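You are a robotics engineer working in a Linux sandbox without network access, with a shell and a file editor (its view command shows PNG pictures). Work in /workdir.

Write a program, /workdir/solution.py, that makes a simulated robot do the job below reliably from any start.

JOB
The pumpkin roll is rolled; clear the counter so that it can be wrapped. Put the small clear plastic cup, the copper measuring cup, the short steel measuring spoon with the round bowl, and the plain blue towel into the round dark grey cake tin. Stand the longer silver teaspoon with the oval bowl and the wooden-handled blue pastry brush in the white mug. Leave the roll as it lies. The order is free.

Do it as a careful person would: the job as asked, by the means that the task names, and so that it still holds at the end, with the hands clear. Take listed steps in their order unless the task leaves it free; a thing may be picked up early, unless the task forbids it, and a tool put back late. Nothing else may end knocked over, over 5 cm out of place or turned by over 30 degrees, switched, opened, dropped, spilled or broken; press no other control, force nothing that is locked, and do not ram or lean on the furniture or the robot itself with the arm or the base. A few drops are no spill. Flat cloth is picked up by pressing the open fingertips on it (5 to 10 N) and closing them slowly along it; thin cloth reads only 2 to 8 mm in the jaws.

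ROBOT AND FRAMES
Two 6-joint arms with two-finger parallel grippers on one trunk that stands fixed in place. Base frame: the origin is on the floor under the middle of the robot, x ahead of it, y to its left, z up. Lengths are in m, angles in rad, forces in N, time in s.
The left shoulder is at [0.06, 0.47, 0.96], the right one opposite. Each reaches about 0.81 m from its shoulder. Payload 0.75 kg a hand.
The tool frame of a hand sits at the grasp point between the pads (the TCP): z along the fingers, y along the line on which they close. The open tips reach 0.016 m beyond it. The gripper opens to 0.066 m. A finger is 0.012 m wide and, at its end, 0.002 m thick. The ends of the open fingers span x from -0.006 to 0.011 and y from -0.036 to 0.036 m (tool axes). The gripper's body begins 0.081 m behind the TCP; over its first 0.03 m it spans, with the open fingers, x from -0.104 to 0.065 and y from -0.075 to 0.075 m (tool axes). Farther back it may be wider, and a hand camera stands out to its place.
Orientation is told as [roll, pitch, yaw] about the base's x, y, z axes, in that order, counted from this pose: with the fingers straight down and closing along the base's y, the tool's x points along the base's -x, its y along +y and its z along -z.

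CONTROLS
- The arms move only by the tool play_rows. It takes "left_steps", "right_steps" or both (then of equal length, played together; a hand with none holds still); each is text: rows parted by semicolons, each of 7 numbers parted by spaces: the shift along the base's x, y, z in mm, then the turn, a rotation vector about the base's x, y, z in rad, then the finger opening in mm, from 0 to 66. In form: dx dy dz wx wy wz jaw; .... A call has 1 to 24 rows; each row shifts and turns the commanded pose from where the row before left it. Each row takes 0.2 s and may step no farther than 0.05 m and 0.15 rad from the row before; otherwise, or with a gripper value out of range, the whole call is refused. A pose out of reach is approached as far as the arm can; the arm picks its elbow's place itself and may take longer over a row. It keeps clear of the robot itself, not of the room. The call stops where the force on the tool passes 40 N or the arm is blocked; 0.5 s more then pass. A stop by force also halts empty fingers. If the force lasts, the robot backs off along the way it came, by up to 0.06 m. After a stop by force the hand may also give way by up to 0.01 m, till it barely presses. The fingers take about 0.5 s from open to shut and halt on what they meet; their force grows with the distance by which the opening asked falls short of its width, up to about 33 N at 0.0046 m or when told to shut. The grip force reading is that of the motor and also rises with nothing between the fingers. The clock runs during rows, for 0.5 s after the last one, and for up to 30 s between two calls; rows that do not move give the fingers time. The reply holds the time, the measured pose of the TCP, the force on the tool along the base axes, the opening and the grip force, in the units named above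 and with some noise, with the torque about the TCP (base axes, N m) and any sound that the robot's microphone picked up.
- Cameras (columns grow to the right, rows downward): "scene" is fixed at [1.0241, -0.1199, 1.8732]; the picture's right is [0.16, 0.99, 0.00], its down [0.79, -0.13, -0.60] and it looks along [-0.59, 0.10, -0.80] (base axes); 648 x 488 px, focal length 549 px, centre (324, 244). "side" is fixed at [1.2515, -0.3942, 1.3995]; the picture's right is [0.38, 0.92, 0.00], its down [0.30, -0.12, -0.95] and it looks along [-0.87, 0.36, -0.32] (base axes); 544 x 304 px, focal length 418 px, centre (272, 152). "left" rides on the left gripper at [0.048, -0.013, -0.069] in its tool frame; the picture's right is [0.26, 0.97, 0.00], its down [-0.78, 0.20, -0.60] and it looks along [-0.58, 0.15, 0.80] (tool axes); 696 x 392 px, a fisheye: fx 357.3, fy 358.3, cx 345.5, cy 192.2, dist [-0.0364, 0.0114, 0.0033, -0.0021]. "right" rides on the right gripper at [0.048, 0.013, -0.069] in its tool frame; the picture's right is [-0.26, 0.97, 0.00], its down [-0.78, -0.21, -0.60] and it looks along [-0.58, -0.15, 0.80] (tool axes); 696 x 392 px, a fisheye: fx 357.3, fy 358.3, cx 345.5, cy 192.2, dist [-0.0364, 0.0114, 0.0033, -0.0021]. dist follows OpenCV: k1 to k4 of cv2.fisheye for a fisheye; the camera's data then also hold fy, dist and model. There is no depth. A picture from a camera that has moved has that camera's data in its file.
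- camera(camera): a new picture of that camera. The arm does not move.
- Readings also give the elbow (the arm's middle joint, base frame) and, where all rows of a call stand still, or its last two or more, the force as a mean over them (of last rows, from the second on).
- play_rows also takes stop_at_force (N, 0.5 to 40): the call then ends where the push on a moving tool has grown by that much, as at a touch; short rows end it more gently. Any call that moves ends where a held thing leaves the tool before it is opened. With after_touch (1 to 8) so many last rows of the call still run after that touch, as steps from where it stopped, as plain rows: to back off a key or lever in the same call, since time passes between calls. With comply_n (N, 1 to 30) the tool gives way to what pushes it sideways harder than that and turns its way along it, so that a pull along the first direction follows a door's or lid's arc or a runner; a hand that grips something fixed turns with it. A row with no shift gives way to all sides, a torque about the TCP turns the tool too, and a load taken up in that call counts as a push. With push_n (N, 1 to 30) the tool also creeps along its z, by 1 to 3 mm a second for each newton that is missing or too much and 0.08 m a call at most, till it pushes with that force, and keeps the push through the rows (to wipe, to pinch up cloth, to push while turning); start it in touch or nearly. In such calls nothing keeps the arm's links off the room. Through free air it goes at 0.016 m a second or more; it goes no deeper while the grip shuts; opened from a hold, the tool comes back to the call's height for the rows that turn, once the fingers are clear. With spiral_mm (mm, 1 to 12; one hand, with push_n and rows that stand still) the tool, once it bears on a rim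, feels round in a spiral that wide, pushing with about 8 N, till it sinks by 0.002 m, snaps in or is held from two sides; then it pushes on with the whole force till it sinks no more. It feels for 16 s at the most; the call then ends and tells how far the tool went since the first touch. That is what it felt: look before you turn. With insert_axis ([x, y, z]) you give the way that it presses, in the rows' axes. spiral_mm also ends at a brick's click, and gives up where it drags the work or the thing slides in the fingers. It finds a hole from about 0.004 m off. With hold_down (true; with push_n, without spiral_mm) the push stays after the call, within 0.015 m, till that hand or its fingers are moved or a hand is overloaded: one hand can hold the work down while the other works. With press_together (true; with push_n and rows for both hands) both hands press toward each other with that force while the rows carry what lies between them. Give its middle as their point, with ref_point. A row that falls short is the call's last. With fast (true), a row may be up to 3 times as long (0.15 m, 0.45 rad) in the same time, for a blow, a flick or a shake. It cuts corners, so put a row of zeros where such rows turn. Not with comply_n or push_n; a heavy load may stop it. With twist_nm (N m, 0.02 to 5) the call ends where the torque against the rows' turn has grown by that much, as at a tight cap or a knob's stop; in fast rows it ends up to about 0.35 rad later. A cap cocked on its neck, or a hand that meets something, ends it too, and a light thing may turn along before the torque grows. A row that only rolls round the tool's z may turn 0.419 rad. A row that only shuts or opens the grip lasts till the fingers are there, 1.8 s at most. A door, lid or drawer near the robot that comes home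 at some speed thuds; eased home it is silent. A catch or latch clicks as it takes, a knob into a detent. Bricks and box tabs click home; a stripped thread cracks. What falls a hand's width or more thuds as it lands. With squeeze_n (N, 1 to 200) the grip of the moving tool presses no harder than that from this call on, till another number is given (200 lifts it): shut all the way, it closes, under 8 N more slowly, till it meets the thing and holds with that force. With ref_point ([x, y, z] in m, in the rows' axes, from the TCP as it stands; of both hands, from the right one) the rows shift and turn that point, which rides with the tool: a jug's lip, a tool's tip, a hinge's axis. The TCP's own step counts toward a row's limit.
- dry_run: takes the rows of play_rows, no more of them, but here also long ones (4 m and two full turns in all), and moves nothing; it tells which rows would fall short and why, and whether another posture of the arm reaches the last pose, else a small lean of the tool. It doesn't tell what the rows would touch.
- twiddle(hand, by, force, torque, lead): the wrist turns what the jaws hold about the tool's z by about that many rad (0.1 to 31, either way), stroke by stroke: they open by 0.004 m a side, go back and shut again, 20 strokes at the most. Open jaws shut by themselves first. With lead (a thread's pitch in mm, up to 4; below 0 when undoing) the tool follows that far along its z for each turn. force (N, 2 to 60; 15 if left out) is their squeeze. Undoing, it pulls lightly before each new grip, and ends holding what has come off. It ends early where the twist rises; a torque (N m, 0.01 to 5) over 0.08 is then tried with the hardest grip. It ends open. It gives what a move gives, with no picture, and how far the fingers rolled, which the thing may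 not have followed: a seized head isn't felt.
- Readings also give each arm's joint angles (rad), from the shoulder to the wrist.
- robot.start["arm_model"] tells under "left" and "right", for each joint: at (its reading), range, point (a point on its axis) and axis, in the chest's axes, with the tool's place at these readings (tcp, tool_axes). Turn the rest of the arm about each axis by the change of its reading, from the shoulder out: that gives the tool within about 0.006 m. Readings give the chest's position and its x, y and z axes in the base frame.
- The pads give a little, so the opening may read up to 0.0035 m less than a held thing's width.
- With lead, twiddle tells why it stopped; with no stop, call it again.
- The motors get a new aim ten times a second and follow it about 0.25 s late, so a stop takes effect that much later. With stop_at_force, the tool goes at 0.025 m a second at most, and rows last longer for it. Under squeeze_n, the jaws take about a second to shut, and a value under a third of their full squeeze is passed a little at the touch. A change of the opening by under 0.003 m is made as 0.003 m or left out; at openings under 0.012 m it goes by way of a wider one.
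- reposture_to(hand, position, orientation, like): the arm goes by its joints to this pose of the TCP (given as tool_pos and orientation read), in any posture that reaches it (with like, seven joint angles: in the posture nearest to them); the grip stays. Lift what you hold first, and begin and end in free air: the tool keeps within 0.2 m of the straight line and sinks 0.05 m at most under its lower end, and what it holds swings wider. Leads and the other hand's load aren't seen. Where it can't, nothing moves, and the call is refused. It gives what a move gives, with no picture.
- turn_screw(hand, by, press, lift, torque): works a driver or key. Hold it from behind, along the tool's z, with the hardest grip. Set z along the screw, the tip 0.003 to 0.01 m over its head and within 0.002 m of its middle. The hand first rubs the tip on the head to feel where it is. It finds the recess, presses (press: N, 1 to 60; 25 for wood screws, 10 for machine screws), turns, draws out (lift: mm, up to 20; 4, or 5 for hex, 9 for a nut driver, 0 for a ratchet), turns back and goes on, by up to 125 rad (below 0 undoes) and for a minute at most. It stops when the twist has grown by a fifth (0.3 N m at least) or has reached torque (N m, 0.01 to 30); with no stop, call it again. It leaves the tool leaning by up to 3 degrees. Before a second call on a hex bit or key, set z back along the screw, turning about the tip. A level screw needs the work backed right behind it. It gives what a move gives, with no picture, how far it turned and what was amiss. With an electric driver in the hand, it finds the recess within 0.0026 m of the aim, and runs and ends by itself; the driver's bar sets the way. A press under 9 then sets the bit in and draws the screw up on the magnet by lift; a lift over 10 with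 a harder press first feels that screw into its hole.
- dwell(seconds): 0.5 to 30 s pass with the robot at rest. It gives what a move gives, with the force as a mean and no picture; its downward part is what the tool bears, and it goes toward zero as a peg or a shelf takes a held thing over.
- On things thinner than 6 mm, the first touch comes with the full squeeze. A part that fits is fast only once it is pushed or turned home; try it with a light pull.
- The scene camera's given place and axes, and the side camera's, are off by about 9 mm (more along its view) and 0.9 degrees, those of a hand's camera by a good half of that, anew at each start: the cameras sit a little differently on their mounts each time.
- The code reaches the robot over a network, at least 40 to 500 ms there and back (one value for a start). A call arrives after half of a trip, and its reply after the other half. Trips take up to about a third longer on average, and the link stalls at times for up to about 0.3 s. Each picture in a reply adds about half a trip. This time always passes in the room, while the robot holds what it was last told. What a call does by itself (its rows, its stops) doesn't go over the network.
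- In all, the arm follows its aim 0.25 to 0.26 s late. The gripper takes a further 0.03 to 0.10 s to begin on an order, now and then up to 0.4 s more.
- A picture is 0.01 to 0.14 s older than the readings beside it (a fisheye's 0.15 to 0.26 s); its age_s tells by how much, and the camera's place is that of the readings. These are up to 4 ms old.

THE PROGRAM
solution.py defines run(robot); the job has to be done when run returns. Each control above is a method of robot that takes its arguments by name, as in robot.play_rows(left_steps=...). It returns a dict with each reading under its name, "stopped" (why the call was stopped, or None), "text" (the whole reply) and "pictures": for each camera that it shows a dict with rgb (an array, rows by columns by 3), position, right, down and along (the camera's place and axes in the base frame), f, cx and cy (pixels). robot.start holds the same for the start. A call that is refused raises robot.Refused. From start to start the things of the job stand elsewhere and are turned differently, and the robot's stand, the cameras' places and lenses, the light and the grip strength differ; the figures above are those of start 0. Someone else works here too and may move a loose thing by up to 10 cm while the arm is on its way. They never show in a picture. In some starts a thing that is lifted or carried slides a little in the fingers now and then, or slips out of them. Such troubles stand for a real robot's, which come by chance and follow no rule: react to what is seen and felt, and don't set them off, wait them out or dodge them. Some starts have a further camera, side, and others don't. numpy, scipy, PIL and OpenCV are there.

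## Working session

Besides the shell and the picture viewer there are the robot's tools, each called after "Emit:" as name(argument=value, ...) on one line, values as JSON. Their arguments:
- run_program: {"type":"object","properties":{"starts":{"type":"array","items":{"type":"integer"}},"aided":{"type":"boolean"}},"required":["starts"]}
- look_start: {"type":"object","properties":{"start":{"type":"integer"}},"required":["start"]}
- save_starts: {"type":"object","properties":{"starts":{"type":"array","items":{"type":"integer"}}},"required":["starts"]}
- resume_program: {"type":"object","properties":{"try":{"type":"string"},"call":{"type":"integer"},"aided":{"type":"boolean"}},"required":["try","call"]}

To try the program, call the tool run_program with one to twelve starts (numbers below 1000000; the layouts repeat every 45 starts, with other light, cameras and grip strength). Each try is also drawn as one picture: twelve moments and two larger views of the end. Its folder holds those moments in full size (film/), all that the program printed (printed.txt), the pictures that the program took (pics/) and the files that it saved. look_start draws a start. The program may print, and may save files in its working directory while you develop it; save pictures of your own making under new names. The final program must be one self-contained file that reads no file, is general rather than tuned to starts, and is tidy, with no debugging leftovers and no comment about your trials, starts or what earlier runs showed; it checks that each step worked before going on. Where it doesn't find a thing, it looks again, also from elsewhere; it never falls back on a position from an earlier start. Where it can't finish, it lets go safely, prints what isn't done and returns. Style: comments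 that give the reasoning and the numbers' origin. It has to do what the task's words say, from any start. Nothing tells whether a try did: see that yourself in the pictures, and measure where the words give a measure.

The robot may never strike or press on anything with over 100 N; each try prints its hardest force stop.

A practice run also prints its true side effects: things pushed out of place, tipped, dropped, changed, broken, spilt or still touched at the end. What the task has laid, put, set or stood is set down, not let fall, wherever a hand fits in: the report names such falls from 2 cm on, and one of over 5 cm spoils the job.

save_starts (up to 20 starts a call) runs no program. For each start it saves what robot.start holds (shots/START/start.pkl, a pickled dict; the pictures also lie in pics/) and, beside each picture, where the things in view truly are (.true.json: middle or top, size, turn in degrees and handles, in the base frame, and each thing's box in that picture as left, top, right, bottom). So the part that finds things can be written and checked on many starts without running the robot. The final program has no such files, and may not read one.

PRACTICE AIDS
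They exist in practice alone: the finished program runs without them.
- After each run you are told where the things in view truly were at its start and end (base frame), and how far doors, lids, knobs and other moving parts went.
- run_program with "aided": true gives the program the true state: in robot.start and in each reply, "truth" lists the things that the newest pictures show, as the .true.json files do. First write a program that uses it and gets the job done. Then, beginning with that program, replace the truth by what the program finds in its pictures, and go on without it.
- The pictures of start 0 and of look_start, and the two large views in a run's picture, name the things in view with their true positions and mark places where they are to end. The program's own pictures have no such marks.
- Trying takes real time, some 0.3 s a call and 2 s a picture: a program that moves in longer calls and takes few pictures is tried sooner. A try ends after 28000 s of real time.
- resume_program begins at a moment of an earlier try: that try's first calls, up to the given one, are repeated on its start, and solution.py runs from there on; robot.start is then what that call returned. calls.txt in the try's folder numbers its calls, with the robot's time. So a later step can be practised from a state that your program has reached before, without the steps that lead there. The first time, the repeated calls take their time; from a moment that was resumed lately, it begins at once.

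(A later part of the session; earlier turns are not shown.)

```bash
cd /workdir && cat src/g_see.py
```

```text
# ---------------------------------------------------------------- finding things

def ramp(value, zero, one):
    return np.clip((value - zero) / (one - zero), 0, 1)


def colours(view):
    """For each colour a picture of how well each pixel has it, from 0 to 1.

    Warmth (log of red over blue) and light (log of brightness) are taken relative to the counter
    nearby, which cancels exposure, colour cast and glare.
    """
    rgb = blur(view.rgb.astype(np.float32), 0.7) + 4
    both = np.dstack([np.log(rgb[..., 0] / rgb[..., 2]), np.log(rgb.mean(-1))])
    seen = sample(both * view.clear[..., None], Grid(*WORK_AREA, 0.004).pixels(view)).reshape(-1, 2)
    beige = np.vstack([seen[np.abs(seen[:, 0] - 0.65) < 0.45], (0.43, 5.0)])
    counter = np.median(beige[beige[:, 1] > np.percentile(beige[:, 1], 90) - 0.4], 0)
    small = cv2.resize(both - counter.astype(np.float32), None, fx=.25, fy=.25)
    local = np.zeros_like(small)
    for _ in range(3):
        alike = (np.abs(small - local) < (0.07, 0.3)).all(-1).astype(np.float32)
        local = blur(small * alike[..., None], 4) / (blur(alike, 4)[..., None] + 0.03)
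    warmth, light = cv2.split(both - counter.astype(np.float32) - cv2.resize(local, rgb.shape[1::-1]))
    # Measured warmth and light: clear cup -0.22, 0; mug -0.24, -0.15; steel -0.22, -0.3;
    # tin -0.29, -0.8; blue under -0.55; wood 0.27, -0.1; copper 0.5, -0.35; floor 0.35, -1.
    blue = ramp(warmth, -0.42, -0.6)
    pale = ramp(warmth, -0.04, -0.2) * (1 - blue)
    not_red = ramp(rgb[..., 1] ** 2 / rgb[..., 0] / rgb[..., 2], 0.6, 0.8)
    return {'blue': blue, 'pale': pale,
            'grey': pale * ramp(light, -0.45, -0.2),
            'white': pale * ramp(light, -0.9, -0.5),
            'steel': pale * ramp(blur(light, 2), -0.85, -0.55),
            'dark': ramp(warmth, 0, -0.12) * (1 - blue) * ramp(light, 0, -0.35),
            'wood': ramp(warmth, 0.07, 0.22) * ramp(light, -0.6, -0.35),
            'copper': ramp(warmth, 0.15, 0.42) * ramp(light, -1.1, -0.75) * not_red,
            'bare': ramp(np.abs(warmth), 0.16, 0.08) * ramp(blur(light, 2), -0.8, -0.5)}


class Patch:
    """A view redrawn as a plain camera would see it that looks straight at `centre`.

    Each colour is less its mean within `soft`, so that its sum over a silhouette is the contrast
    along the silhouette's edge.
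    """

    def __init__(self, view, centre, half, cell, soft, kind, others):
        self.eye, self.soft = view.position, soft / cell
        distance, along = np.linalg.norm(centre - self.eye), unit(centre - self.eye)
        right = unit(np.cross(view.axes[:, 1], along))
        self.axes = np.array([right, np.cross(along, right), along]).T
        self.focal, self.middle = distance / cell, int(half / cell)
        steps = np.arange(-self.middle, self.middle + 1) * cell
        pixels = view.project(centre + steps[:, None] * right + steps[:, None, None] * self.axes[:, 1])
        pixels = pixels.astype(np.float32)
        self.clear = sample(view.clear, pixels)
        for hull in (hull for thing in others for hull in thing.hulls):
            if ((hull - self.eye) @ along).min() > 0.01:
                fill_hull(self.clear, self.project(hull), 0)
        self.clear = cv2.erode(self.clear, np.ones((3, 3))).astype(np.float32)
        self.contrast = {}
        for colour in kind.colours:
            image = sample(view.colours[colour], pixels)
            self.contrast[colour] = (image - masked_blur(image, self.clear, self.soft)) * self.clear
        # A pixel that covers 1.5 mm of the thing counts half as much as a fine one.
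        self.weight = 1 / (1 + (distance / view.focal[0] / 0.0015) ** 2)

    def project(self, points):
        p = (points - self.eye) @ self.axes
        return p[..., :2] / p[..., 2:] * self.focal + self.middle

    def match(self, thing, shifts):
        """The contrast along the thing's edge for each shift, and what it would be at best in
        the part that can be seen and in all of it."""
        moves = self.project(thing.middle + shifts) - self.project(thing.middle)
        pad, found, best = int(np.abs(moves).max()) + 2, 0, np.zeros(2)
        for colour, hulls in thing.kind.colours.items():
            outlines = [self.project(thing.world(hull)) for hull in hulls]
            corners = np.clip(np.vstack(outlines), pad, 2 * self.middle - pad - 1).astype(int)
            (left, top), (right, bottom) = corners.min(0), corners.max(0) + 2
            shape = np.zeros((bottom - top, right - left), np.float32)
            for outline in outlines:
                fill_hull(shape, outline - (left, top))
            sums = cv2.matchTemplate(self.contrast[colour][top - pad:bottom + pad, left - pad:right + pad],
                                     shape, cv2.TM_CCORR)
            found += sample(sums, (moves + pad).astype(np.float32)[None])[0]
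            edge = shape * (1 - cv2.GaussianBlur(shape, (0, 0), self.soft, borderType=cv2.BORDER_CONSTANT))
            best += (edge * self.clear[top:bottom, left:right]).sum(), edge.sum()
        return self.weight * found, self.weight * best


def fit(poses, shifts, views, others, cell):
    """Of these poses of a thing, each with each shift, the one that the views bear out best.

    Its `score` is 1 for a perfect edge; `seen` is how many whole, sharp views' worth tell of it.
    """
    kind, corners = poses[0].kind, np.vstack([pose.world(pose.kind.cloud[:12]) for pose in poses])
    centre = (corners.min(0) + corners.max(0)) / 2
    half = 1.2 * np.linalg.norm(corners - centre, axis=1).max() + np.abs(shifts).max() + 0.015
    patches = [Patch(view, centre, half, cell, 0.004, kind, others) for view in views]
    best, most = None, -np.inf
    for pose in poses:
        found, (visible, whole) = (sum(terms) for terms in zip(*(p.match(pose, shifts) for p in patches)))
        whole /= sum(patch.weight for patch in patches)
        # A stretch of edge speaks for the pose if it has more than a fifth of the full contrast.
        if found.max() - 0.2 * visible > most:
            best, most = pose.shifted(shifts[found.argmax()]), found.max() - 0.2 * visible
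            best.score, best.seen = found.max() / (visible + 0.15 * whole), visible / whole
    return best


def plane(first, second, reach, step):
    """Shifts along two directions."""
    steps = np.arange(-reach, reach + step / 2, step)
    return np.stack(combinations(steps, steps), -1) @ np.array([first, second])


def showing(views, spot, count=4):
    """The views that show this spot best."""
    around = spot + plane(*np.eye(3)[:2], 0.02, 0.01)
    worth = [visibility(view, view.clear, around).mean() * unit(view.position - spot)[2]
             / (1 + (np.linalg.norm(view.position - spot) / view.focal[0] / 0.0015) ** 2)
             for view in views]
    return [views[i] for i in np.argsort(worth)[::-1][:count] if worth[i] > 0.02]


def refit(thing, views, others):
    """A lying thing's pose from a guess that is good to a few millimetres; None if out of sight."""
    views = showing(views, thing.cloud.mean(0))
    if not views:
        return None
    turns = np.arange(-5, 6) * 0.002 / thing.kind.radius * thing.kind.handled
    poses = [Thing.lying(thing.kind, thing.middle, thing.yaw + turn, thing.rest, thing.level)
             for turn in np.unique(turns)]
    return fit(poses, plane(*np.eye(3)[:2], 0.006, 0.0005), views, others, 0.001)


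def changes(before, after, mug):
    """The later of two views from one place, with every colour standing for what has changed.
    Polished steel has no colour of its own in the air or in the mug, but it does show this way."""
    ratio = np.log(blur(np.float32(after.rgb), 0.8) + 15) - np.log(blur(np.float32(before.rgb), 0.8) + 15)
    # Exposure and shadows change broadly, and the median over 80 pixels takes that out.
    broad = cv2.medianBlur(np.uint8(np.clip(ratio[::4, ::4] * 100 + 128, 0, 255)), 21)
    ratio -= cv2.resize(np.float32(broad) / 100 - 1.28, ratio.shape[1::-1])
    view = copy.copy(after)
    view.colours = dict.fromkeys(after.colours, ramp(np.abs(ratio).max(-1), 0.05, 0.25))
    wall = after.cover(mug.hulls[:1]) & (1 - after.cover(mug.hulls[1:2]))
    view.clear = before.clear & after.clear & (1 - wall)
    return view


def fit_held(held, tcp, axes, views):
    """Where a thing in the fingers truly is: it can only have slid and turned between the pads."""
    turns = sorted(np.arange(-0.6, 0.61, 0.015), key=abs)
    return fit([held.carried(tcp, axes @ about(1, turn)) for turn in turns],
               plane(axes[:, 0], axes[:, 2], 0.015, 0.001), views, (), 0.001)


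def fit_standing(kind, end, mug, views):
    """The pose of a utensil that stands on this end in the mug and leans on its rim."""
    best = None
    for azimuth, foot, spin in (np.arange(0, 2 * np.pi, 0.2), (-.03, -.015, 0), (0, np.pi / 2)), (None,) * 3:
        if best:
            azimuth = best.azimuth + np.arange(-0.15, 0.16, 0.05)
            foot, spin = best.foot + np.array([-0.006, 0, 0.006]), np.arange(8) * np.pi / 4
        poses = [Thing.leaning(kind, end, mug, *choice) for choice in zip(*combinations(azimuth, foot, spin))]
        best = fit(poses, plane(*np.eye(3)[:2], 0.008, 0.001), views, (), 0.001)
    return best


def colour_map(colour, views, others, grid, height):
    """How well the views agree on this colour at this height, and their weight, as maps."""
    total = weights = 0
    for view in views:
        clear = view.clear & (1 - view.cover(hull for thing in others for hull in thing.hulls))
        pixels = grid.pixels(view, height)
        weight = sample(clear, pixels) / (1 + (grid.footprint(view, height) / 0.0015) ** 2)
        total, weights = total + weight * sample(view.colours[colour], pixels), weights + weight
    return (total / (weights + 1e-3)).astype(np.float32), weights


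def search(kind, views, others, level=TOP, near=None, most=8):
    """The likeliest places of a thing on the counter, or within reach of `near`."""
    grid = Grid(*(WORK_AREA if near is None else (near - 0.14, near + 0.14)), 0.002)
    colour, (head, *_) = kind.parts[0]
    size = np.ptp(head, axis=0)
    image, weights = colour_map(colour, views, others, grid, level + max(size[2] / 2, size[2] - 0.015))
    # Blobs as large as the thing's bowl or head.
    sigma, mask = size[:2].mean() / 3 / grid.cell, (weights > 0.05).astype(np.float32)
    blobs = (blur(image * mask, sigma) - masked_blur(image, mask, 2 * sigma) * blur(mask, sigma))
    blobs *= blur((weights / (weights + 0.2)).astype(np.float32), sigma)
    peaks = np.argwhere((blobs == cv2.dilate(blobs, np.ones((11, 11)))) & (blobs > 0.02))
    yaws = np.arange(0, 2 * np.pi if kind.handled else 0.01, min(0.014 / kind.radius, 0.3))
    found = []
    for spot in grid.at(sorted(peaks, key=lambda peak: -blobs[tuple(peak)])[:most]).reshape(-1, 3):
        poses = [Thing.lying(kind, spot, yaw, rest, level)
                 for rest in range(len(kind.rests)) for yaw in yaws]
        shown = showing(views, poses[0].middle)
        if shown:
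            rough = fit(poses, plane(*np.eye(3)[:2], 0.004 + size[0] / 4, 0.002), shown, others, 0.002)
            found.append(refit(rough, views, others) or rough)
    return sorted(found, key=lambda thing: -thing.score)


def find_towel(views, others):
    """Points on the largest blue patch of the counter; None if there is none of a towel's size."""
    grid = Grid(*WORK_AREA, 0.002)
    image, weights = colour_map('blue', views, others, grid, TOP + 0.004)
    blue = cv2.morphologyEx(np.uint8((image > 0.6) & (weights > 0.03)), cv2.MORPH_OPEN, np.ones((7, 7)))
    _, labels = cv2.connectedComponents(blue)
    sizes = np.bincount(labels.ravel(), blue.ravel()) * grid.cell ** 2
    # Even crumpled it covers twice the 20 square centimetres of the brush's head.
    return grid.at(np.argwhere(labels == sizes.argmax())) if sizes.max() > 0.004 else None


def towel_shares(views, tin, others):
    """The areas of blue that show inside and outside the tin's rim."""
    grid = Grid(tin.middle - 0.25, tin.middle + 0.25, 0.002)
    image, weights = colour_map('blue', views, others, grid, TIN_RIM)
    blue = cv2.morphologyEx(np.uint8((image > 0.6) & (weights > 0.03)), cv2.MORPH_OPEN, np.ones((3, 3)))
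    radius = np.linalg.norm((grid.points() - tin.middle)[..., :2], axis=-1)
    return [blue[where].sum() * grid.cell ** 2 for where in (radius < TIN_INSIDE, radius > TIN_INSIDE + 0.015)]


COUNTER = Grid((0.2, -0.9), (1.0, 1.0), 0.008)


def bare_counter(views):
    return colour_map('bare', views, (), COUNTER, TOP)[0] > 0.6


def clutter(views, known):
    """A field around whatever stands on the counter besides these clouds: all space above it
    through which no camera sees bare counter."""
    masks = [view.clear & (blur(view.colours['bare'], 2) > 0.7) for view in views]
    ours = np.zeros(COUNTER.shape, np.uint8)
    for cloud in known:
        fill_hull(ours, COUNTER.index(cloud)[:, ::-1])
    ours, bare = cv2.dilate(ours, np.ones((5, 5))) > 0, bare_counter(views)
    # What is not bare before the counter's edge is the floor; the edge is within easy reach.
    taken = np.uint8(~(bare | ours) & ((np.cumsum(bare, 0) > 1) | (COUNTER.points()[..., 0] > 0.55)))
    layers = []
    for z in TOP + np.arange(0.01, 0.4, 0.015):
        free = np.any([visibility(view, mask, COUNTER.points(z)) for view, mask in zip(views, masks)], 0)
        # Anything under 24 mm across is a groove, a hole or a speck.
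        taken = cv2.morphologyEx(taken & ~free, cv2.MORPH_OPEN, np.ones((3, 3)))
        layers.append(COUNTER.at(np.argwhere(taken), z))
    return Field(np.vstack(layers), COUNTER.cell, 0.004)
```

```bash
cd /workdir && cat src/i_plan.py
```

```text
# ---------------------------------------------------------------- planning

RANDOM = np.random.default_rng(0)
FORBIDDEN = 50          # a cost; an easy move costs 1 to 3
MUG_DEPTH = MUG_RIM - MUG_FLOOR
WITHDRAW = 0.06         # so far back the fingers are free of a handle that crosses them at a slant
REST_LEAN = 0.65        # a utensil that lies across the mug, from the foot of the wall to the rim


class Options:
    """Arrays that describe many ways to grip or set down a thing: the tool's pose (tcp, axes),
    the way from there `back` to where the hand hovers, the fingers' `opening` and a `cost`."""

    def __init__(self, **arrays):
        self.__dict__.update(arrays)

    def __len__(self):
        return len(self.cost)

    def __getitem__(self, index):
        return Options(**{name: array[index] for name, array in vars(self).items()})

    def alone(self):
        """One option, as an array of one."""
        return Options(**{name: np.array([value]) for name, value in vars(self).items()})

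    def best(self, count, limit=FORBIDDEN):
        order = np.argsort(self.cost)[:count]
        return self[order[self.cost[order] < limit]]


def crowding(gap, least, scale):
    """The cost of a gap: forbidden under `least`, and fading over `scale` from there."""
    return 3 * np.exp(np.minimum((least - gap) / scale, 5)) + FORBIDDEN * (gap < least)


def appraise(arm, options, room, load=None, count=40):
    """The most promising options, with the cost of coming near the arm's limits or anything else."""
    shares = np.array([0, 0.15, 0.35, 0.65, 1])[:, None, None]
    options = options[options.cost < FORBIDDEN]
    options.q = arm.solve(options.tcp + shares * options.back, options.axes).swapaxes(0, 1)
    options.cost = options.cost + crowding(slack(options.q).min(1), 0.01, 0.06)
    options = options.best(60 * count)

    def touching(options, stations, few):
        """The hand arrives within about 3 mm; the clouds' spacing hides 2 mm more of a load."""
        pose = arm.pose(options.q[:, stations])
        fingers = finger_points(options.opening)[:, None, ::7 if few else 1]
        cost = crowding(room.least(carried(fingers, *pose)), 0.003, 0.004)
        if load is not None:
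            points = carried(load[:40 if few else None], *pose)
            cost += crowding(Room(room.firm).least(points), 0.004, 0.003)
            cost += 8 * np.exp(-Room(room.loose).least(points) / 0.004)
        return cost

    # A first sifting by a few points saves most of the work.
    options = options[np.argsort(options.cost + touching(options, [0], True))[:8 * count]]
    options.cost += crowding(room.body_gap(arm, options.q[:, 0]), 0.004, 0.008)
    options = options[np.argsort(options.cost + touching(options, [0, 2, 3], True))[:count]]
    options.cost += touching(options, range(5), False)
    options.cost += crowding(room.body_gap(arm, options.q[:, 2:]).min(1), 0.004, 0.002)
    return options.best(count, np.inf)


def grips(thing):
    """Random ways to grip a lying thing."""
    count = 4000 if thing.kind.grips[:, 3].any() else 500
    x, z, width, is_round = thing.kind.grips[RANDOM.integers(len(thing.kind.grips), size=count)].T
    point = thing.world(np.stack([x, 0 * x, z], -1))
    # The fingers close across a handle. Round a round body they may turn freely about its axis,
    # and on a cup that lies on its side they may close askew, up to across its corners.
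    turn, skew = RANDOM.uniform(-1, 1, (2, count)) * is_round
    on_side = abs(thing.axes[2, 2]) < 0.7
    azimuth = (thing.yaw + np.pi * RANDOM.integers(2, size=count)
               + (0.8 * skew if on_side else np.pi / 2 * turn))
    pitch, roll = RANDOM.uniform(-1.08, 1.08, count), 0.55 * turn * on_side
    axes = about(2, azimuth) @ about(0, roll) @ about(1, pitch) @ DOWN
    width += 0.01 * np.abs(skew) * on_side
    opening = np.minimum(width + 0.02, OPEN)
    # The thing lies 13 mm behind the fingertips if the counter allows. These stay 3 mm above it,
    # but for a flat handle they are aimed 1 mm into it, so that they surely touch.
    tcp = point - axes @ (0.0025, 0, 0.003)
    lowest = carried(finger_points(opening, [.016]), tcp, axes)[..., 2].min(1)
    raised = np.maximum(thing.level + np.where(is_round, 0.003, -0.001) - lowest, 0)
    tcp[:, 2] += raised
    slanted = RANDOM.integers(2, size=(count, 1))
    back = 0.06 * unit(unit(UP - axes[:, 2:, 1] * axes[..., 1]) - slanted * axes[..., 2])
    cost = (0.8 * pitch ** 2 + 3 * roll ** 2 + on_side * (1.5 * skew ** 2 + (raised / 0.003) ** 2)
            + 0.2 * slanted[:, 0] + 0.5 * (1 - is_round)
            + 3 * np.linalg.norm(point - thing.cloud.mean(0), axis=1))
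    return Options(tcp=tcp, axes=axes, back=back, opening=opening, cost=cost, point=point, width=width)


def good_grips(arm, thing, room):
    """The ways in which this arm can take the thing, the cheapest first."""
    options = appraise(arm, grips(thing), room, count=300)
    # The open fingers must not come down on the thing itself.
    fingers = carried(finger_points(options.opening)[:, None], *arm.pose(options.q[:, :3]))
    options.cost += crowding(Room([thing]).least(fingers), 0.003, 0.002)
    return options.best(len(options))


def into_tin(choices, arm, held, grip, tin):
    """Ways to set a held thing down on the floor of the tin, one for each row of choices."""
    count = len(choices)
    # The rim is in the way of a slanted hand, so the hand rights itself partly and the thing tips.
    righted = np.arccos(np.clip(-grip.axes[2, 2], -1, 1)) * np.abs(choices[:, :1])
    axes = (about(2, np.pi * choices[:, 1])
            @ rot(righted * unit(np.cross(UP, grip.axes[:, 2]) + (1e-9, 0, 0))) @ grip.axes)
    cloud = np.vstack([held.cloud[:80], finger_points(grip.opening, [.016])]) @ inverse(axes)
    offset = 0.07 * choices[:, 2:5] * (1, 1, 0)
    tcp = tin.middle + offset
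    tcp[:, 2] = TIN_FLOOR + 0.002 - cloud[..., 2].min(1)
    # Things go to the wall, and rather to the far one, which suits a slanted hand. That leaves
    # room for the next ones.
    cost = (1.5 * righted[:, 0] ** 2 + 3 - 30 * np.linalg.norm(offset, axis=1)
            - 10 * offset @ unit(tin.middle - SHOULDER[arm.side]))
    cost[np.linalg.norm((offset[:, None] + cloud)[..., :2], axis=-1).max(1) > TIN_INSIDE - 0.005] = np.inf
    return Options(tcp=tcp, axes=axes, back=np.tile(UP * (TIN_RIM - TIN_FLOOR + 0.025), (count, 1)),
                   opening=np.full(count, min(grip.width + 0.012, OPEN)), cost=cost)


def lower_end(held):
    """The end of a held utensil that lies farther from the fingers goes down."""
    return 1 if -held.position @ held.axes[:, 0] > np.mean(held.kind.span) else -1


def into_mug(choices, arm, held, grip, mug):
    """Ways to stand a held utensil on the floor of the mug, one for each row of choices."""
    count, end = len(choices), lower_end(held)
    offsets = 0.028 * choices[:, :4].reshape(-1, 2, 2)
    foot, top = (np.c_[mug.middle[:2] + offsets[:, i], np.full(count, z)]
                 for i, z in enumerate((MUG_FLOOR + 0.007, MUG_RIM)))
    position, turned = standing(held.kind, end, foot, top, np.pi * choices[:, 4])
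    axes = turned @ held.axes.T
    cloud = carried(held.kind.cloud[:60], position - mug.middle * (1, 1, 0), turned)
    wall = MUG_INSIDE - (np.linalg.norm(cloud[..., :2], axis=-1) * (cloud[..., 2] < MUG_RIM)).max(1)
    # Let go, it sinks against the rim; the less it has to sink the better.
    lever = np.abs(held.kind.cloud[:, 0].mean() - held.kind.span[end < 0])
    sinking = lever * (unit(top - foot)[:, 2] - np.cos(REST_LEAN))
    cost = (sinking / 0.01) ** 2 + 2 * np.maximum(axes[:, 2, 2] + 0.4, 0)
    cost[(wall < 0.004) | (axes[:, 2, 2] > 0.05)] = np.inf
    tcp = position - axes @ held.position
    # The foot comes in halfway between the two and goes on toward the wall as it sinks.
    back = 1.3 * (top - foot) * (0.5, 0.5, 1)
    withdrawn = np.array([tcp, tcp + back]) - WITHDRAW * axes[..., 2]
    cost += crowding(slack(arm.solve(withdrawn, axes)).min(0), 0, 0.02)
    return Options(tcp=tcp, axes=axes, back=back, opening=np.full(count, grip.width + 0.016), cost=cost)


def drops(arm, held, grip, home, room, spreads=(0.15, 0.05), like=None):
    """The cheapest way in which this arm can put a held thing into its home, or None. Random ones
    are tried, or those near `like`, and then others ever nearer to the best of them."""
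    choices = RANDOM.uniform(-1, 1, (3000 if home.kind is TIN else 12000, 5))
    if like is not None:
        choices = np.vstack([like.choices, like.choices + RANDOM.normal(0, 0.1, (600, 5)), choices])
    for spread in *spreads, 0:
        options = (into_tin if home.kind is TIN else into_mug)(choices, arm, held, grip, home)
        options.choices = choices
        options = appraise(arm, options, room, held.cloud)
        if not len(options):
            return None
        best = options.choices[:5]
        choices = np.vstack([best, RANDOM.choice(best, 600) + RANDOM.normal(0, spread, (600, 5))])
    return options[0] if options.cost[0] < FORBIDDEN else None


def direct_plan(arms, thing, home, room, tries=8):
    """The cheapest way to take the thing straight to its home: (cost, arm, grip, drop)."""
    best = np.inf, None, None, None
    for arm in arms:
        if np.linalg.norm(home.middle - SHOULDER[arm.side]) > 0.83:     # beyond the fingertips
            continue
        options = good_grips(arm, thing, room)
        if home.kind is MUG:
            # The fingers stay above the rim, so 0.1 m of the utensil have to lie below them.
            along = (options.point - thing.position) @ thing.axes[:, 0]
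            options = options[np.abs(along[:, None] - thing.kind.span).max(1) > 0.1]
        for _ in range(tries):
            if not len(options) or options.cost[0] + 2 > best[0]:
                break
            grip = options[0]
            drop = drops(arm, thing.seen_from(grip.tcp, grip.axes), grip, home, room, [0.12])
            if drop is not None and grip.cost + drop.cost < best[0]:
                best = grip.cost + drop.cost, arm, grip, drop
            # The next one to be tried has to differ in place or direction.
            options = options[(np.linalg.norm(options.point - grip.point, axis=1) > 0.025)
                              | (np.linalg.norm(options.axes - grip.axes, axis=(1, 2)) > 0.4)]
    return best


def pinches(towel, level, count=3000):
    """Ways to pinch up the towel: at its middle, closing along its long side. It then hangs
    as a fold that is only as wide as its short side, and so fits into the tin."""
    middle = towel.mean(0)
    x, y, _ = np.linalg.svd(towel - middle, full_matrices=False)[2][0]
    dx, dy, turn, pitch = RANDOM.normal(0, 1, (4, count)) * RANDOM.uniform(0, 2, count)
    azimuth = np.arctan2(-x, y) + np.pi * RANDOM.integers(2, size=count) + 0.3 * turn
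    tcp = np.c_[middle[0] + 0.012 * dx, middle[1] + 0.012 * dy, np.full(count, level + 0.026)]
    return Options(tcp=tcp, axes=tool_axes(azimuth, 0.15 * pitch), back=np.tile(0.05 * UP, (count, 1)),
                   opening=np.full(count, OPEN), cost=dx ** 2 + dy ** 2 + turn ** 2 + pitch ** 2)


def towel_drops(tin, count=4000):
    """Ways to lower the hanging towel into the middle of the tin, as far as the fingers can go."""
    offset = RANDOM.uniform(-1, 1, (count, 3)) * (0.015, 0.015, 0.025) + 0.025 * UP
    tilt, azimuth, roll = RANDOM.uniform((0, -1.5, -np.pi), (0.8, 1.5, np.pi), (count, 3)).T
    # At the hover its hem is 15 mm above the rim.
    tcp = tin.middle * (1, 1, 0) + (TOP + 0.05) * UP + offset
    back = (TIN_RIM + 0.125 - tcp[:, 2:]) * UP
    cost = ((offset / (0.01, 0.01, 0.02)) ** 2).sum(1) + 3 * tilt ** 2
    return Options(tcp=tcp, axes=tool_axes(azimuth, tilt, roll), back=back,
                   opening=np.full(count, 0.035), cost=cost)


def onto_counter(options, thing, target):
    """These grips, moved along with the thing to the target."""
    turn = target.axes @ thing.axes.T
    moved = options[:]
    moved.tcp = target.position + (options.tcp - thing.position) @ turn.T + 0.002 * UP
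    moved.axes, moved.back = turn @ options.axes, options.back @ turn.T
    moved.index = np.arange(len(options))
    return moved


def free_places(thing, bare, room, count=2500):
    """Random places where the thing would lie on bare counter, 25 mm clear of everything, each
    with a cost for lying near the counter's edge."""
    inside = distance_transform_edt(np.pad(bare, 1))[1:-1, 1:-1] * COUNTER.cell
    spots = COUNTER.at(np.argwhere(inside > 0.025))
    for spot in spots[RANDOM.integers(len(spots), size=count)]:
        target = Thing.lying(thing.kind, spot, RANDOM.uniform(-np.pi, np.pi), thing.rest)
        cloud = target.cloud[:30]
        margin = map_coordinates(inside, COUNTER.index(cloud).T, order=0).min()
        if margin > 0.02 and room.distance(cloud).min() > 0.025:
            yield target, crowding(margin, 0.01, 0.015)


def relay_plan(arms, thing, home, room, bare, tries=6):
    """A way to lay the thing down where the arm nearest to its home can go on with it:
    (cost of both moves, arm, grip, place)."""
    taker = min(arms, key=lambda arm: np.linalg.norm(home.middle - SHOULDER[arm.side]))
    givers = {arm: good_grips(arm, thing, room).best(150) for arm in arms}
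    best = np.inf, None, None, None
    # With the fingers straight down an arm reaches 0.58 m.
    for target, risk in sorted(free_places(thing, bare, room), key=lambda place: place[1] + 20 * abs(
            np.linalg.norm(place[0].cloud.mean(0) - SHOULDER[taker.side]) - 0.56)):
        ways = [(way.cost[0], arm, options[way.index[0]]) for arm, options in givers.items()
                for way in [appraise(arm, onto_counter(options, thing, target), room, count=8).best(1)]
                if len(way)]
        if ways:
            cost, arm, grip = min(ways, key=lambda way: way[0])
            cost += risk + direct_plan([taker], target, home, room, 3)[0]
            if cost < best[0]:
                best = cost, arm, grip, target
            tries -= 1 if np.isfinite(cost) else 0.25
            if tries <= 0:
                break
    return best
```

```bash
cd /workdir && cat src/j_watch.py src/k_job.py
```

```text
# ---------------------------------------------------------------- keeping track of the counter

# Here the hands hide nothing of the counter from the scene camera.
PARKING = {'left': np.array([0.30, 0.42, 1.17]), 'right': np.array([0.30, -0.40, 1.17])}
# The stretch of counter that each hand's camera surveys: its ends in x and in y.
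BEAT = {'left': ((0.36, 0.70), (-0.1, 0.3)), 'right': ((0.42, 0.72), (-0.28, 0.12))}
HOME = {CLEAR_CUP: TIN, COPPER_CUP: TIN, MEASURING_SPOON: TIN, TEASPOON: MUG, BRUSH: MUG}


def sure(thing, least=0.38):
    """In two close views a thing scores 0.42 or more and a look-alike 0.37 at most."""
    return thing is not None and thing.score > least and thing.seen > 0.8


def spots_over(x, y, spacing=0.03):
    return np.stack(combinations(np.arange(*x, spacing), np.arange(*y, spacing), [TOP]), -1)


def apart(a, b):
    """Seen from above."""
    return np.linalg.norm((a - b)[..., :2], axis=-1)


class Kitchen:
    """The two arms, what is known of the counter, and the ways to look at it."""

    def __init__(self, robot):
        self.robot = robot
        self.arms = [Arm(robot, side) for side in SHOULDER]
        self.things = {}            # by kind, as last seen; not what is in a hand
        self.stowed = set()         # the kinds that are in their homes
        self.lost = set()           # those that are no longer where they were last seen
        self.towel = None           # points on it
        self.nudge = np.zeros(6)    # of the scene camera
        # Until the counter has been surveyed, all of it counts as taken up to the mug's height.
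        self.clutter = Field(box((0.3, 0.9), (-0.6, 0.8), (TOP, MUG_RIM), 0.02), 0.02)
        self.surveyed, self.ours = [], []

    def others(self, *kinds):
        return [thing for kind, thing in self.things.items() if kind not in kinds]

    def room(self, arm=None, without=None, postures=()):
        """What is in the way. For a given arm that includes the other one, also in `postures`."""
        beside = [other.field(*postures) for other in self.arms if arm and other is not arm]
        return Room([self.clutter] + beside + self.others(without, *self.stowed),
                    [self.things[kind] for kind in self.stowed])

    def move(self, arm, goal):
        arm.follow(route(arm, goal, self.room(arm)))

    def park(self, but=None):
        """Take the free arms out of the way."""
        for arm in self.arms:
            if arm is not but and not arm.parked and not arm.held:
                self.move(arm, arm.solve(PARKING[arm.side], DOWN))
                arm.parked = True

    def screens(self, but=None, loads=True):
        """What hides the counter from the cameras."""
        hulls = [hull for arm in self.arms if arm is not but for hull in arm.hulls()]
        return hulls + [hull for arm in self.arms if arm.held and loads
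                        for hull in arm.held.carried(*arm.pose(arm.q)).hulls]

    def scene(self, loads=True):
        view = View(self.robot.camera(camera='scene')['pictures']['scene'], None, self.screens(None, loads))
        view.nudge = self.nudge
        view.place()
        return view

    def picture(self, arm, loads=True):
        return arm.picture(self.screens(arm, loads))

    def look(self, spots, count=2, distance=0.19):
        """New views of these spots, by a free hand if one can see them, and by the scene camera."""
        def reluctance(arm):
            return apart(spots.mean(0), SHOULDER[arm.side]) + 0.15 * arm.parked + 10 * bool(arm.held)

        views = []
        for arm in sorted(self.arms, key=reluctance):
            with suppress(NoWay):
                while len(views) < count:
                    self.park(but=arm)
                    self.move(arm, best_view(arm, spots, views, self.room(arm), distance))
                    views.append(self.picture(arm))
        return views + [self.scene()]

    def tour(self, rolls, earlier=()):
        """Views of all the counter; different wrist angles tell the errors of the joints apart."""
        views = []
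        for arm in self.arms:
            self.park(but=arm)
            for roll in rolls:
                own = [view for view in [*earlier, *views] if view.arm is arm]
                with suppress(NoWay):
                    self.move(arm, best_view(arm, spots_over(*BEAT[arm.side]), own, self.room(arm), 0.24, roll))
                    views.append(self.picture(arm))
        self.park()
        return views

    def survey(self):
        """Calibrate the arms on a round of pictures, and find everything in these."""
        views = []
        for _ in range(3):
            views += self.tour((0, 1.3, 2.5, 0.6, -1.3, -2.5, -0.6), views)
            scene = self.scene()
            if calibrate(self.arms, [scene] + views):
                break
        else:
            raise Trouble('the cameras could not be calibrated')
        self.nudge, views = scene.nudge, [scene] + views
        # The large and the colourful first: they then cannot be taken for one of the spoons.
        for kind in TIN, MUG, BRUSH, COPPER_CUP, TEASPOON, MEASURING_SPOON, CLEAR_CUP:
            found = search(kind, views, self.others())
            if found and found[0].score > 0.25:
                self.things[kind] = found[0]
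            if not found or not sure(found[0]):
                self.lost.add(kind)
        self.towel = find_towel(views, self.others())
        self.ours = [thing.cloud for thing in self.others()] + [self.towel] * (self.towel is not None)
        self.surveyed, self.clutter = views, clutter(views, self.ours)
        self.check([scene])

    def note(self, thing):
        """Take down a thing's new pose; what is in it has moved along."""
        kind, before = thing.kind, self.things.get(thing.kind, thing)
        for inside in self.stowed:
            if HOME.get(inside) is kind:
                self.things[inside] = self.things[inside].shifted(thing.middle - before.middle)
        self.things[kind] = thing
        if self.clutter.distance(thing.cloud).min() < 0:      # the survey took it for clutter
            self.ours.append(thing.cloud)
            self.clutter = clutter(self.surveyed, self.ours)

    def check(self, views):
        """Bring the things on the counter up to date; tells whether none of them has gone."""
        in_place = True
        for kind in [kind for kind in self.things if kind not in self.stowed | self.lost]:
            thing, others = self.things[kind], self.others(kind, *[TIN] * self.in_tin(kind))
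            again = refit(thing, views, others)
            if sure(again):
                # A partial view must not spoil a pose that it bears out nearly as well.
                if fit([thing], np.zeros((1, 3)), views, others, 0.001).score < 0.8 * again.score:
                    self.note(again)
            elif again and again.seen > 0.2 and again.score < 0.12:
                in_place = False
                self.lost.add(kind)
                for guess in search(kind, views, others, near=thing.middle)[:1]:
                    if guess.score > 0.25:
                        self.note(guess)
        return in_place

    def in_tin(self, kind):
        return self.things[kind].level == TIN_FLOOR

    def search_tin(self, kind, views):
        """The thing in the tin, or None. On its dark floor everything scores about half as much."""
        tin = self.things[TIN]
        for thing in search(kind, views, self.others(kind, TIN), TIN_FLOOR, tin.middle):
            if thing.score > 0.16 and apart(thing.cloud, tin.middle).max() < TIN_INSIDE + 0.015:
                return thing
        return None

    def suspects(self, kind):
        """Where a thing may be: where it was, what the scene camera shows, what a new tour shows."""
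        last = [self.things[kind]] if kind in self.things else []
        if kind not in self.lost:
            yield from last
        self.park()
        shown = search(kind, [self.scene()], self.others(kind))[:2]
        yield from shown[:1] + last + shown[1:]
        yield from search(kind, self.tour((0, 1.3, -1.3)) + [self.scene()], self.others(kind))[:2]

    def locate(self, kind):
        """Find a thing by new, close views."""
        last = self.things.get(kind)
        for suspect in self.suspects(kind):
            views = self.look(suspect.cloud[:20])
            found = search(kind, views, self.others(kind, *self.lost), near=suspect.middle, most=5)
            thing = found[0] if found else None
            # Near where it was last seen, a poorer likeness will do.
            if not sure(thing, 0.3 if thing and last and apart(thing.middle, last.middle) < 0.15 else 0.38):
                fallen = kind in HOME and TIN in self.things and apart(suspect.middle, self.things[TIN].middle) < 0.16
                thing = self.search_tin(kind, views) if fallen else None
            if thing:
                self.note(thing)
                self.lost.discard(kind)
                self.check(views)
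                return
        self.things.pop(kind, None)
        self.lost.discard(kind)
        raise Trouble('the %s was not found' % kind.name)

    def catch_up(self):
        """Find whatever has been moved, for it may be in the way."""
        for kind in sorted(self.lost, key=lambda kind: -kind.radius):
            try:
                self.locate(kind)
            except Trouble as trouble:
                print(trouble)

    def home(self, kind):
        home = HOME.get(kind, TIN)
        if home not in self.things:
            self.locate(home)
        return self.things[home]

    def locate_towel(self):
        """Points on the towel, from a hand's view: the scene camera alone is up to 15 mm off."""
        for attempt in range(3):
            if attempt or self.towel is None:
                self.park()
                views = [self.scene()] + (self.tour((0, 1.3, -1.3)) if attempt == 2 else [])
                self.towel = find_towel(views, self.others(TIN))
            if self.towel is not None:
                guess, views = self.towel.mean(0), self.look(spread_out(self.towel, 30), 1, 0.24)
                self.towel = find_towel(views, self.others(TIN, *self.stowed - {BRUSH}))
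                if self.towel is not None and apart(self.towel.mean(0), guess) < 0.03:
                    return self.check(views)
        raise Trouble('the towel was not found')


# ---------------------------------------------------------------- the job

class Moved(Trouble):
    """Someone has moved something while the hand was on its way."""


class Job(Kitchen):

    def confirm(self, *views):
        if not self.check([*views, self.scene()]):
            raise Moved('someone has moved the ' + ', '.join(kind.name for kind in self.lost))

    def reach(self, arm, way):
        """From the hover to the end of the way; a halt on the way takes out the joints' lag."""
        arm.slide(way.tcp + 0.015 * unit(way.back), way.axes, 0.015)
        return arm.slide(way.tcp, way.axes, 0.006, learn=False)

    def take(self, arm, grip, thing):
        kind = thing.kind
        self.park(but=arm)
        arm.set_jaw(grip.opening, squeeze_n=200)
        self.move(arm, grip.q[-1])
        self.confirm(self.picture(arm))
        shift = self.things[kind].world((grip.point - thing.position) @ thing.axes) - grip.point
        way = copy.copy(grip)
        way.tcp = grip.tcp + shift
        try:
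            miss = self.reach(arm, way)
            if np.linalg.norm(miss) > 0.008:
                raise Trouble('the fingers did not get to the %s' % kind.name)
            arm.set_jaw(0, squeeze_n=kind.squeeze)
            # The pads give by up to 3.5 mm, and a tapered thing is taken a little lower or higher.
            if not max(grip.width - 0.014, 0.003) < arm.opening < grip.width + 0.008:
                raise Trouble('the fingers missed the %s' % kind.name)
        except Trouble:
            arm.set_jaw(grip.opening)
            arm.slide(way.tcp + way.back, way.axes)
            raise
        # The fingers centre the thing between them, but it keeps its place along the pads.
        miss -= way.axes[:, 1] * (miss @ way.axes[:, 1])
        arm.held = self.things.pop(kind).seen_from(way.tcp + miss, way.axes)
        arm.slide(way.tcp + way.back, way.axes)

    def let_go(self, arm, opening):
        """Open the fingers; gives the thing as it was in them."""
        if not arm.holds():
            raise Trouble('the %s has slipped out' % arm.held.kind.name)
        thing, arm.held = arm.held.carried(*arm.pose(arm.q)), None
        self.expect(thing)
        arm.set_jaw(opening, squeeze_n=200)
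        return thing

    def expect(self, thing):
        """Note that a thing has left the hand here, and has yet to be looked for."""
        if thing.kind is not TOWEL:
            self.things[thing.kind] = Thing.lying(thing.kind, thing.middle, 0)
            self.lost.add(thing.kind)

    def lay_down(self, arm, grip, thing, targets):
        """Lay the held thing, which lay as `thing`, on the first of the targets that can be reached."""
        room = self.room()
        for target in targets:
            ways = appraise(arm, onto_counter(grip.alone(), thing, target), room, arm.held.cloud).best(1)
            if len(ways):
                self.move(arm, ways.q[0, -1])
                self.confirm()
                self.reach(arm, ways[0])
                self.let_go(arm, grip.opening)
                self.things[thing.kind] = target
                self.lost.discard(thing.kind)
                return arm.slide(ways.tcp[0] + ways.back[0], ways.axes[0])
        raise NoWay('no place to lay the %s down' % thing.kind.name)

    def plan_drop(self, arm, grip, like):
        home = self.home(arm.held.kind)
        drop = drops(arm, arm.held, grip, home, self.room(), like=like)
        if drop is None:
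            raise NoWay('no way into the %s with this grip' % home.kind.name)
        return drop

    def put_in_tin(self, arm, grip, drop):
        kind = arm.held.kind
        drop = self.plan_drop(arm, grip, drop)
        self.move(arm, drop.q[-1])
        self.confirm()
        self.reach(arm, drop)
        thing = self.let_go(arm, drop.opening)
        arm.slide(drop.tcp + drop.back, drop.axes, 0.015)
        arm.set_jaw(OPEN)
        self.settle(kind, self.search_tin(kind, self.look(thing.cloud[:20], 1)))

    def settle(self, kind, seen):
        if seen is None:
            raise Trouble('the %s is not seen in the %s' % (kind.name, HOME[kind].name))
        self.things[kind] = seen
        self.lost.discard(kind)
        self.stowed.add(kind)

    def put_in_mug(self, arm, grip, drop):
        """The other hand's camera stands by, and pictures from before show what is new in it."""
        kind, watcher = arm.held.kind, next(other for other in self.arms if other is not arm)

        def watch(loads=False):
            return ([] if watcher.parked else [self.picture(watcher, loads)]) + [self.scene(loads)]

        def news():
            return [changes(a, b, self.things[MUG]) for a, b in zip(before, watch())]

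        drop = self.plan_drop(arm, grip, drop)
        hover = drop.tcp + drop.back
        self.move(arm, arm.solve(hover - WITHDRAW * drop.axes[:, 2], drop.axes))
        spots = np.vstack([arm.held.carried(*arm.pose(drop.q[i])).cloud[:12] for i in (1, -1)])
        with suppress(NoWay):
            room = self.room(watcher, postures=drop.q[::2])
            self.move(watcher, best_view(watcher, spots[spots[:, 2] > MUG_RIM], [], room, 0.22))
        before = watch(loads=True)
        if not self.check(before):
            raise Moved('someone has moved something')
        for _ in range(3):
            self.move(arm, drop.q[-1])
            expected = arm.held.carried(*arm.pose(arm.q))
            seen = fit_held(arm.held, *arm.pose(arm.q), news())
            if seen.score < 0.25 or np.linalg.norm(seen.cloud - expected.cloud, axis=1).max() < 0.005:
                break
            arm.held = seen.seen_from(*arm.pose(arm.q))
            drop = self.plan_drop(arm, grip, drop)
        drop = self.plan_drop(arm, grip, drop)
        self.move(arm, drop.q[-1])
        self.reach(arm, drop)
        end = lower_end(arm.held)
        self.let_go(arm, drop.opening)
        arm.slide(drop.tcp - WITHDRAW * drop.axes[:, 2], drop.axes, 0.008)
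        arm.set_jaw(OPEN)
        seen = fit_standing(kind, end, self.things[MUG], news())
        self.settle(kind, seen if seen.score > 0.1 else None)

    def deliver(self, arm, action):
        """Do something with the held thing, and again if the counter has changed meanwhile."""
        start = arm.q
        for _ in range(3):
            with suppress(Moved):
                self.park()
                return action()
            self.park()
            self.move(arm, start)
            self.catch_up()
        raise Trouble('the counter keeps changing')

    def stow(self, kind):
        """Take a thing to its home, or to a place from which the way there is easier."""
        self.locate(kind)
        self.catch_up()
        home, thing, room = self.home(kind), self.things[kind], self.room(without=kind)
        if home.kind is TIN and self.in_tin(kind):
            return self.settle(kind, thing)
        cost, arm, grip, drop = direct_plan(self.arms, thing, home, room)
        put = self.put_in_tin if home.kind is TIN else self.put_in_mug
        action = lambda: put(arm, grip, drop)
        if cost > 8:
            self.park()
            relay = relay_plan(self.arms, thing, home, room, bare_counter([self.scene()]))
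            if relay[0] + 1 < cost:
                _, arm, grip, target = relay
                action = lambda: self.lay_down(arm, grip, thing, [target])
        if arm is None:
            raise NoWay('no way to take the %s to the %s' % (kind.name, home.kind.name))
        self.take(arm, grip, thing)
        try:
            self.deliver(arm, action)
        except Trouble:
            if arm.holds():
                places = free_places(thing, bare_counter([self.scene()]), self.room())
                places = sorted(places, key=lambda place: place[1] + 10 * apart(place[0].middle, thing.middle))
                self.deliver(arm, lambda: self.lay_down(arm, grip, thing, [thing] + [place[0] for place in places]))
            raise

    def easiest(self, options, what):
        """The arm that does one of these the most easily, and its way."""
        ways = [(arm, appraise(arm, options, self.room()).best(1)) for arm in self.arms if arm.held or not any(
            other.held for other in self.arms)]
        ways = [(arm, way[0]) for arm, way in ways if len(way)]
        if not ways:
            raise NoWay('no way to ' + what)
        return min(ways, key=lambda pair: pair[1].cost)

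    def stow_towel(self):
        self.locate_towel()
        self.catch_up()
        tin = self.home(TOWEL)
        level = TIN_RIM if apart(self.towel.mean(0), tin.middle) < TIN_INSIDE else TOP
        arm, pinch = self.easiest(pinches(self.towel, level), 'pinch up the towel')
        self.park(but=arm)
        arm.set_jaw(OPEN, squeeze_n=200)
        self.move(arm, pinch.q[-1])
        scene = self.scene()
        self.confirm()
        arm.slide(pinch.tcp, pinch.axes)
        # As the task tells: press with 5 to 10 N, and close slowly along the cloth.
        still = np.zeros(3), np.zeros(3)
        arm.play([(*still, OPEN)] * (8 if level == TOP else 24), push_n=7)
        arm.play([(*still, jaw) for jaw in np.r_[OPEN, np.linspace(OPEN, 0, 17), 0, 0, 0, 0]], push_n=7)
        arm.jaw, arm.aim = 0, None
        arm.slide(pinch.tcp + pinch.back, pinch.axes, 0.015)
        arm.held = Thing(TOWEL, np.zeros(3), LEVEL)
        if not arm.holds():
            raise Trouble('the fingers did not get hold of the towel')
        arm.follow([arm.q - (0, 0.2, 0, 0, 0, 0)], 0.02)
        self.deliver(arm, lambda: self.put_towel(arm))

    def put_towel(self, arm):
        _, drop = self.easiest(towel_drops(self.home(TOWEL)), 'lower the towel into the tin')
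        self.move(arm, drop.q[-1])
        self.confirm()
        arm.slide(drop.tcp, drop.axes, 0.015, learn=False)
        self.let_go(arm, drop.opening)
        arm.slide(drop.tcp + drop.back, drop.axes, 0.02)
        arm.set_jaw(OPEN)
        tin = self.things[TIN]
        views = self.look(tin.middle + circle(0.04, TIN_INSIDE), 1, 0.24)
        inside, outside = towel_shares(views, tin, self.others(*set(self.things) - {BRUSH}))
        if inside < 0.004 or outside > 0.0005:
            raise Trouble('the towel is not all in the tin')
        self.towel_stowed = True

    def recover(self):
        """After trouble: empty, open hands."""
        for arm in self.arms:
            if arm.held:
                self.expect(arm.held.carried(*arm.pose(arm.q)))
                arm.held = None
            if arm.jaw < OPEN:
                arm.set_jaw(OPEN, squeeze_n=200)

    def attempt(self, step):
        try:
            step()
        except Trouble as trouble:
            print(trouble)
            self.recover()

    def work(self):
        self.survey()
        self.towel_stowed = False
        for _ in range(2):
            for kind in HOME:
                for _ in range(3):
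                    if kind not in self.stowed:
                        self.attempt(lambda: self.stow(kind))
        for _ in range(3):
            if not self.towel_stowed:
                self.attempt(self.stow_towel)
        self.park()


def run(robot):
    Job(robot).work()
```

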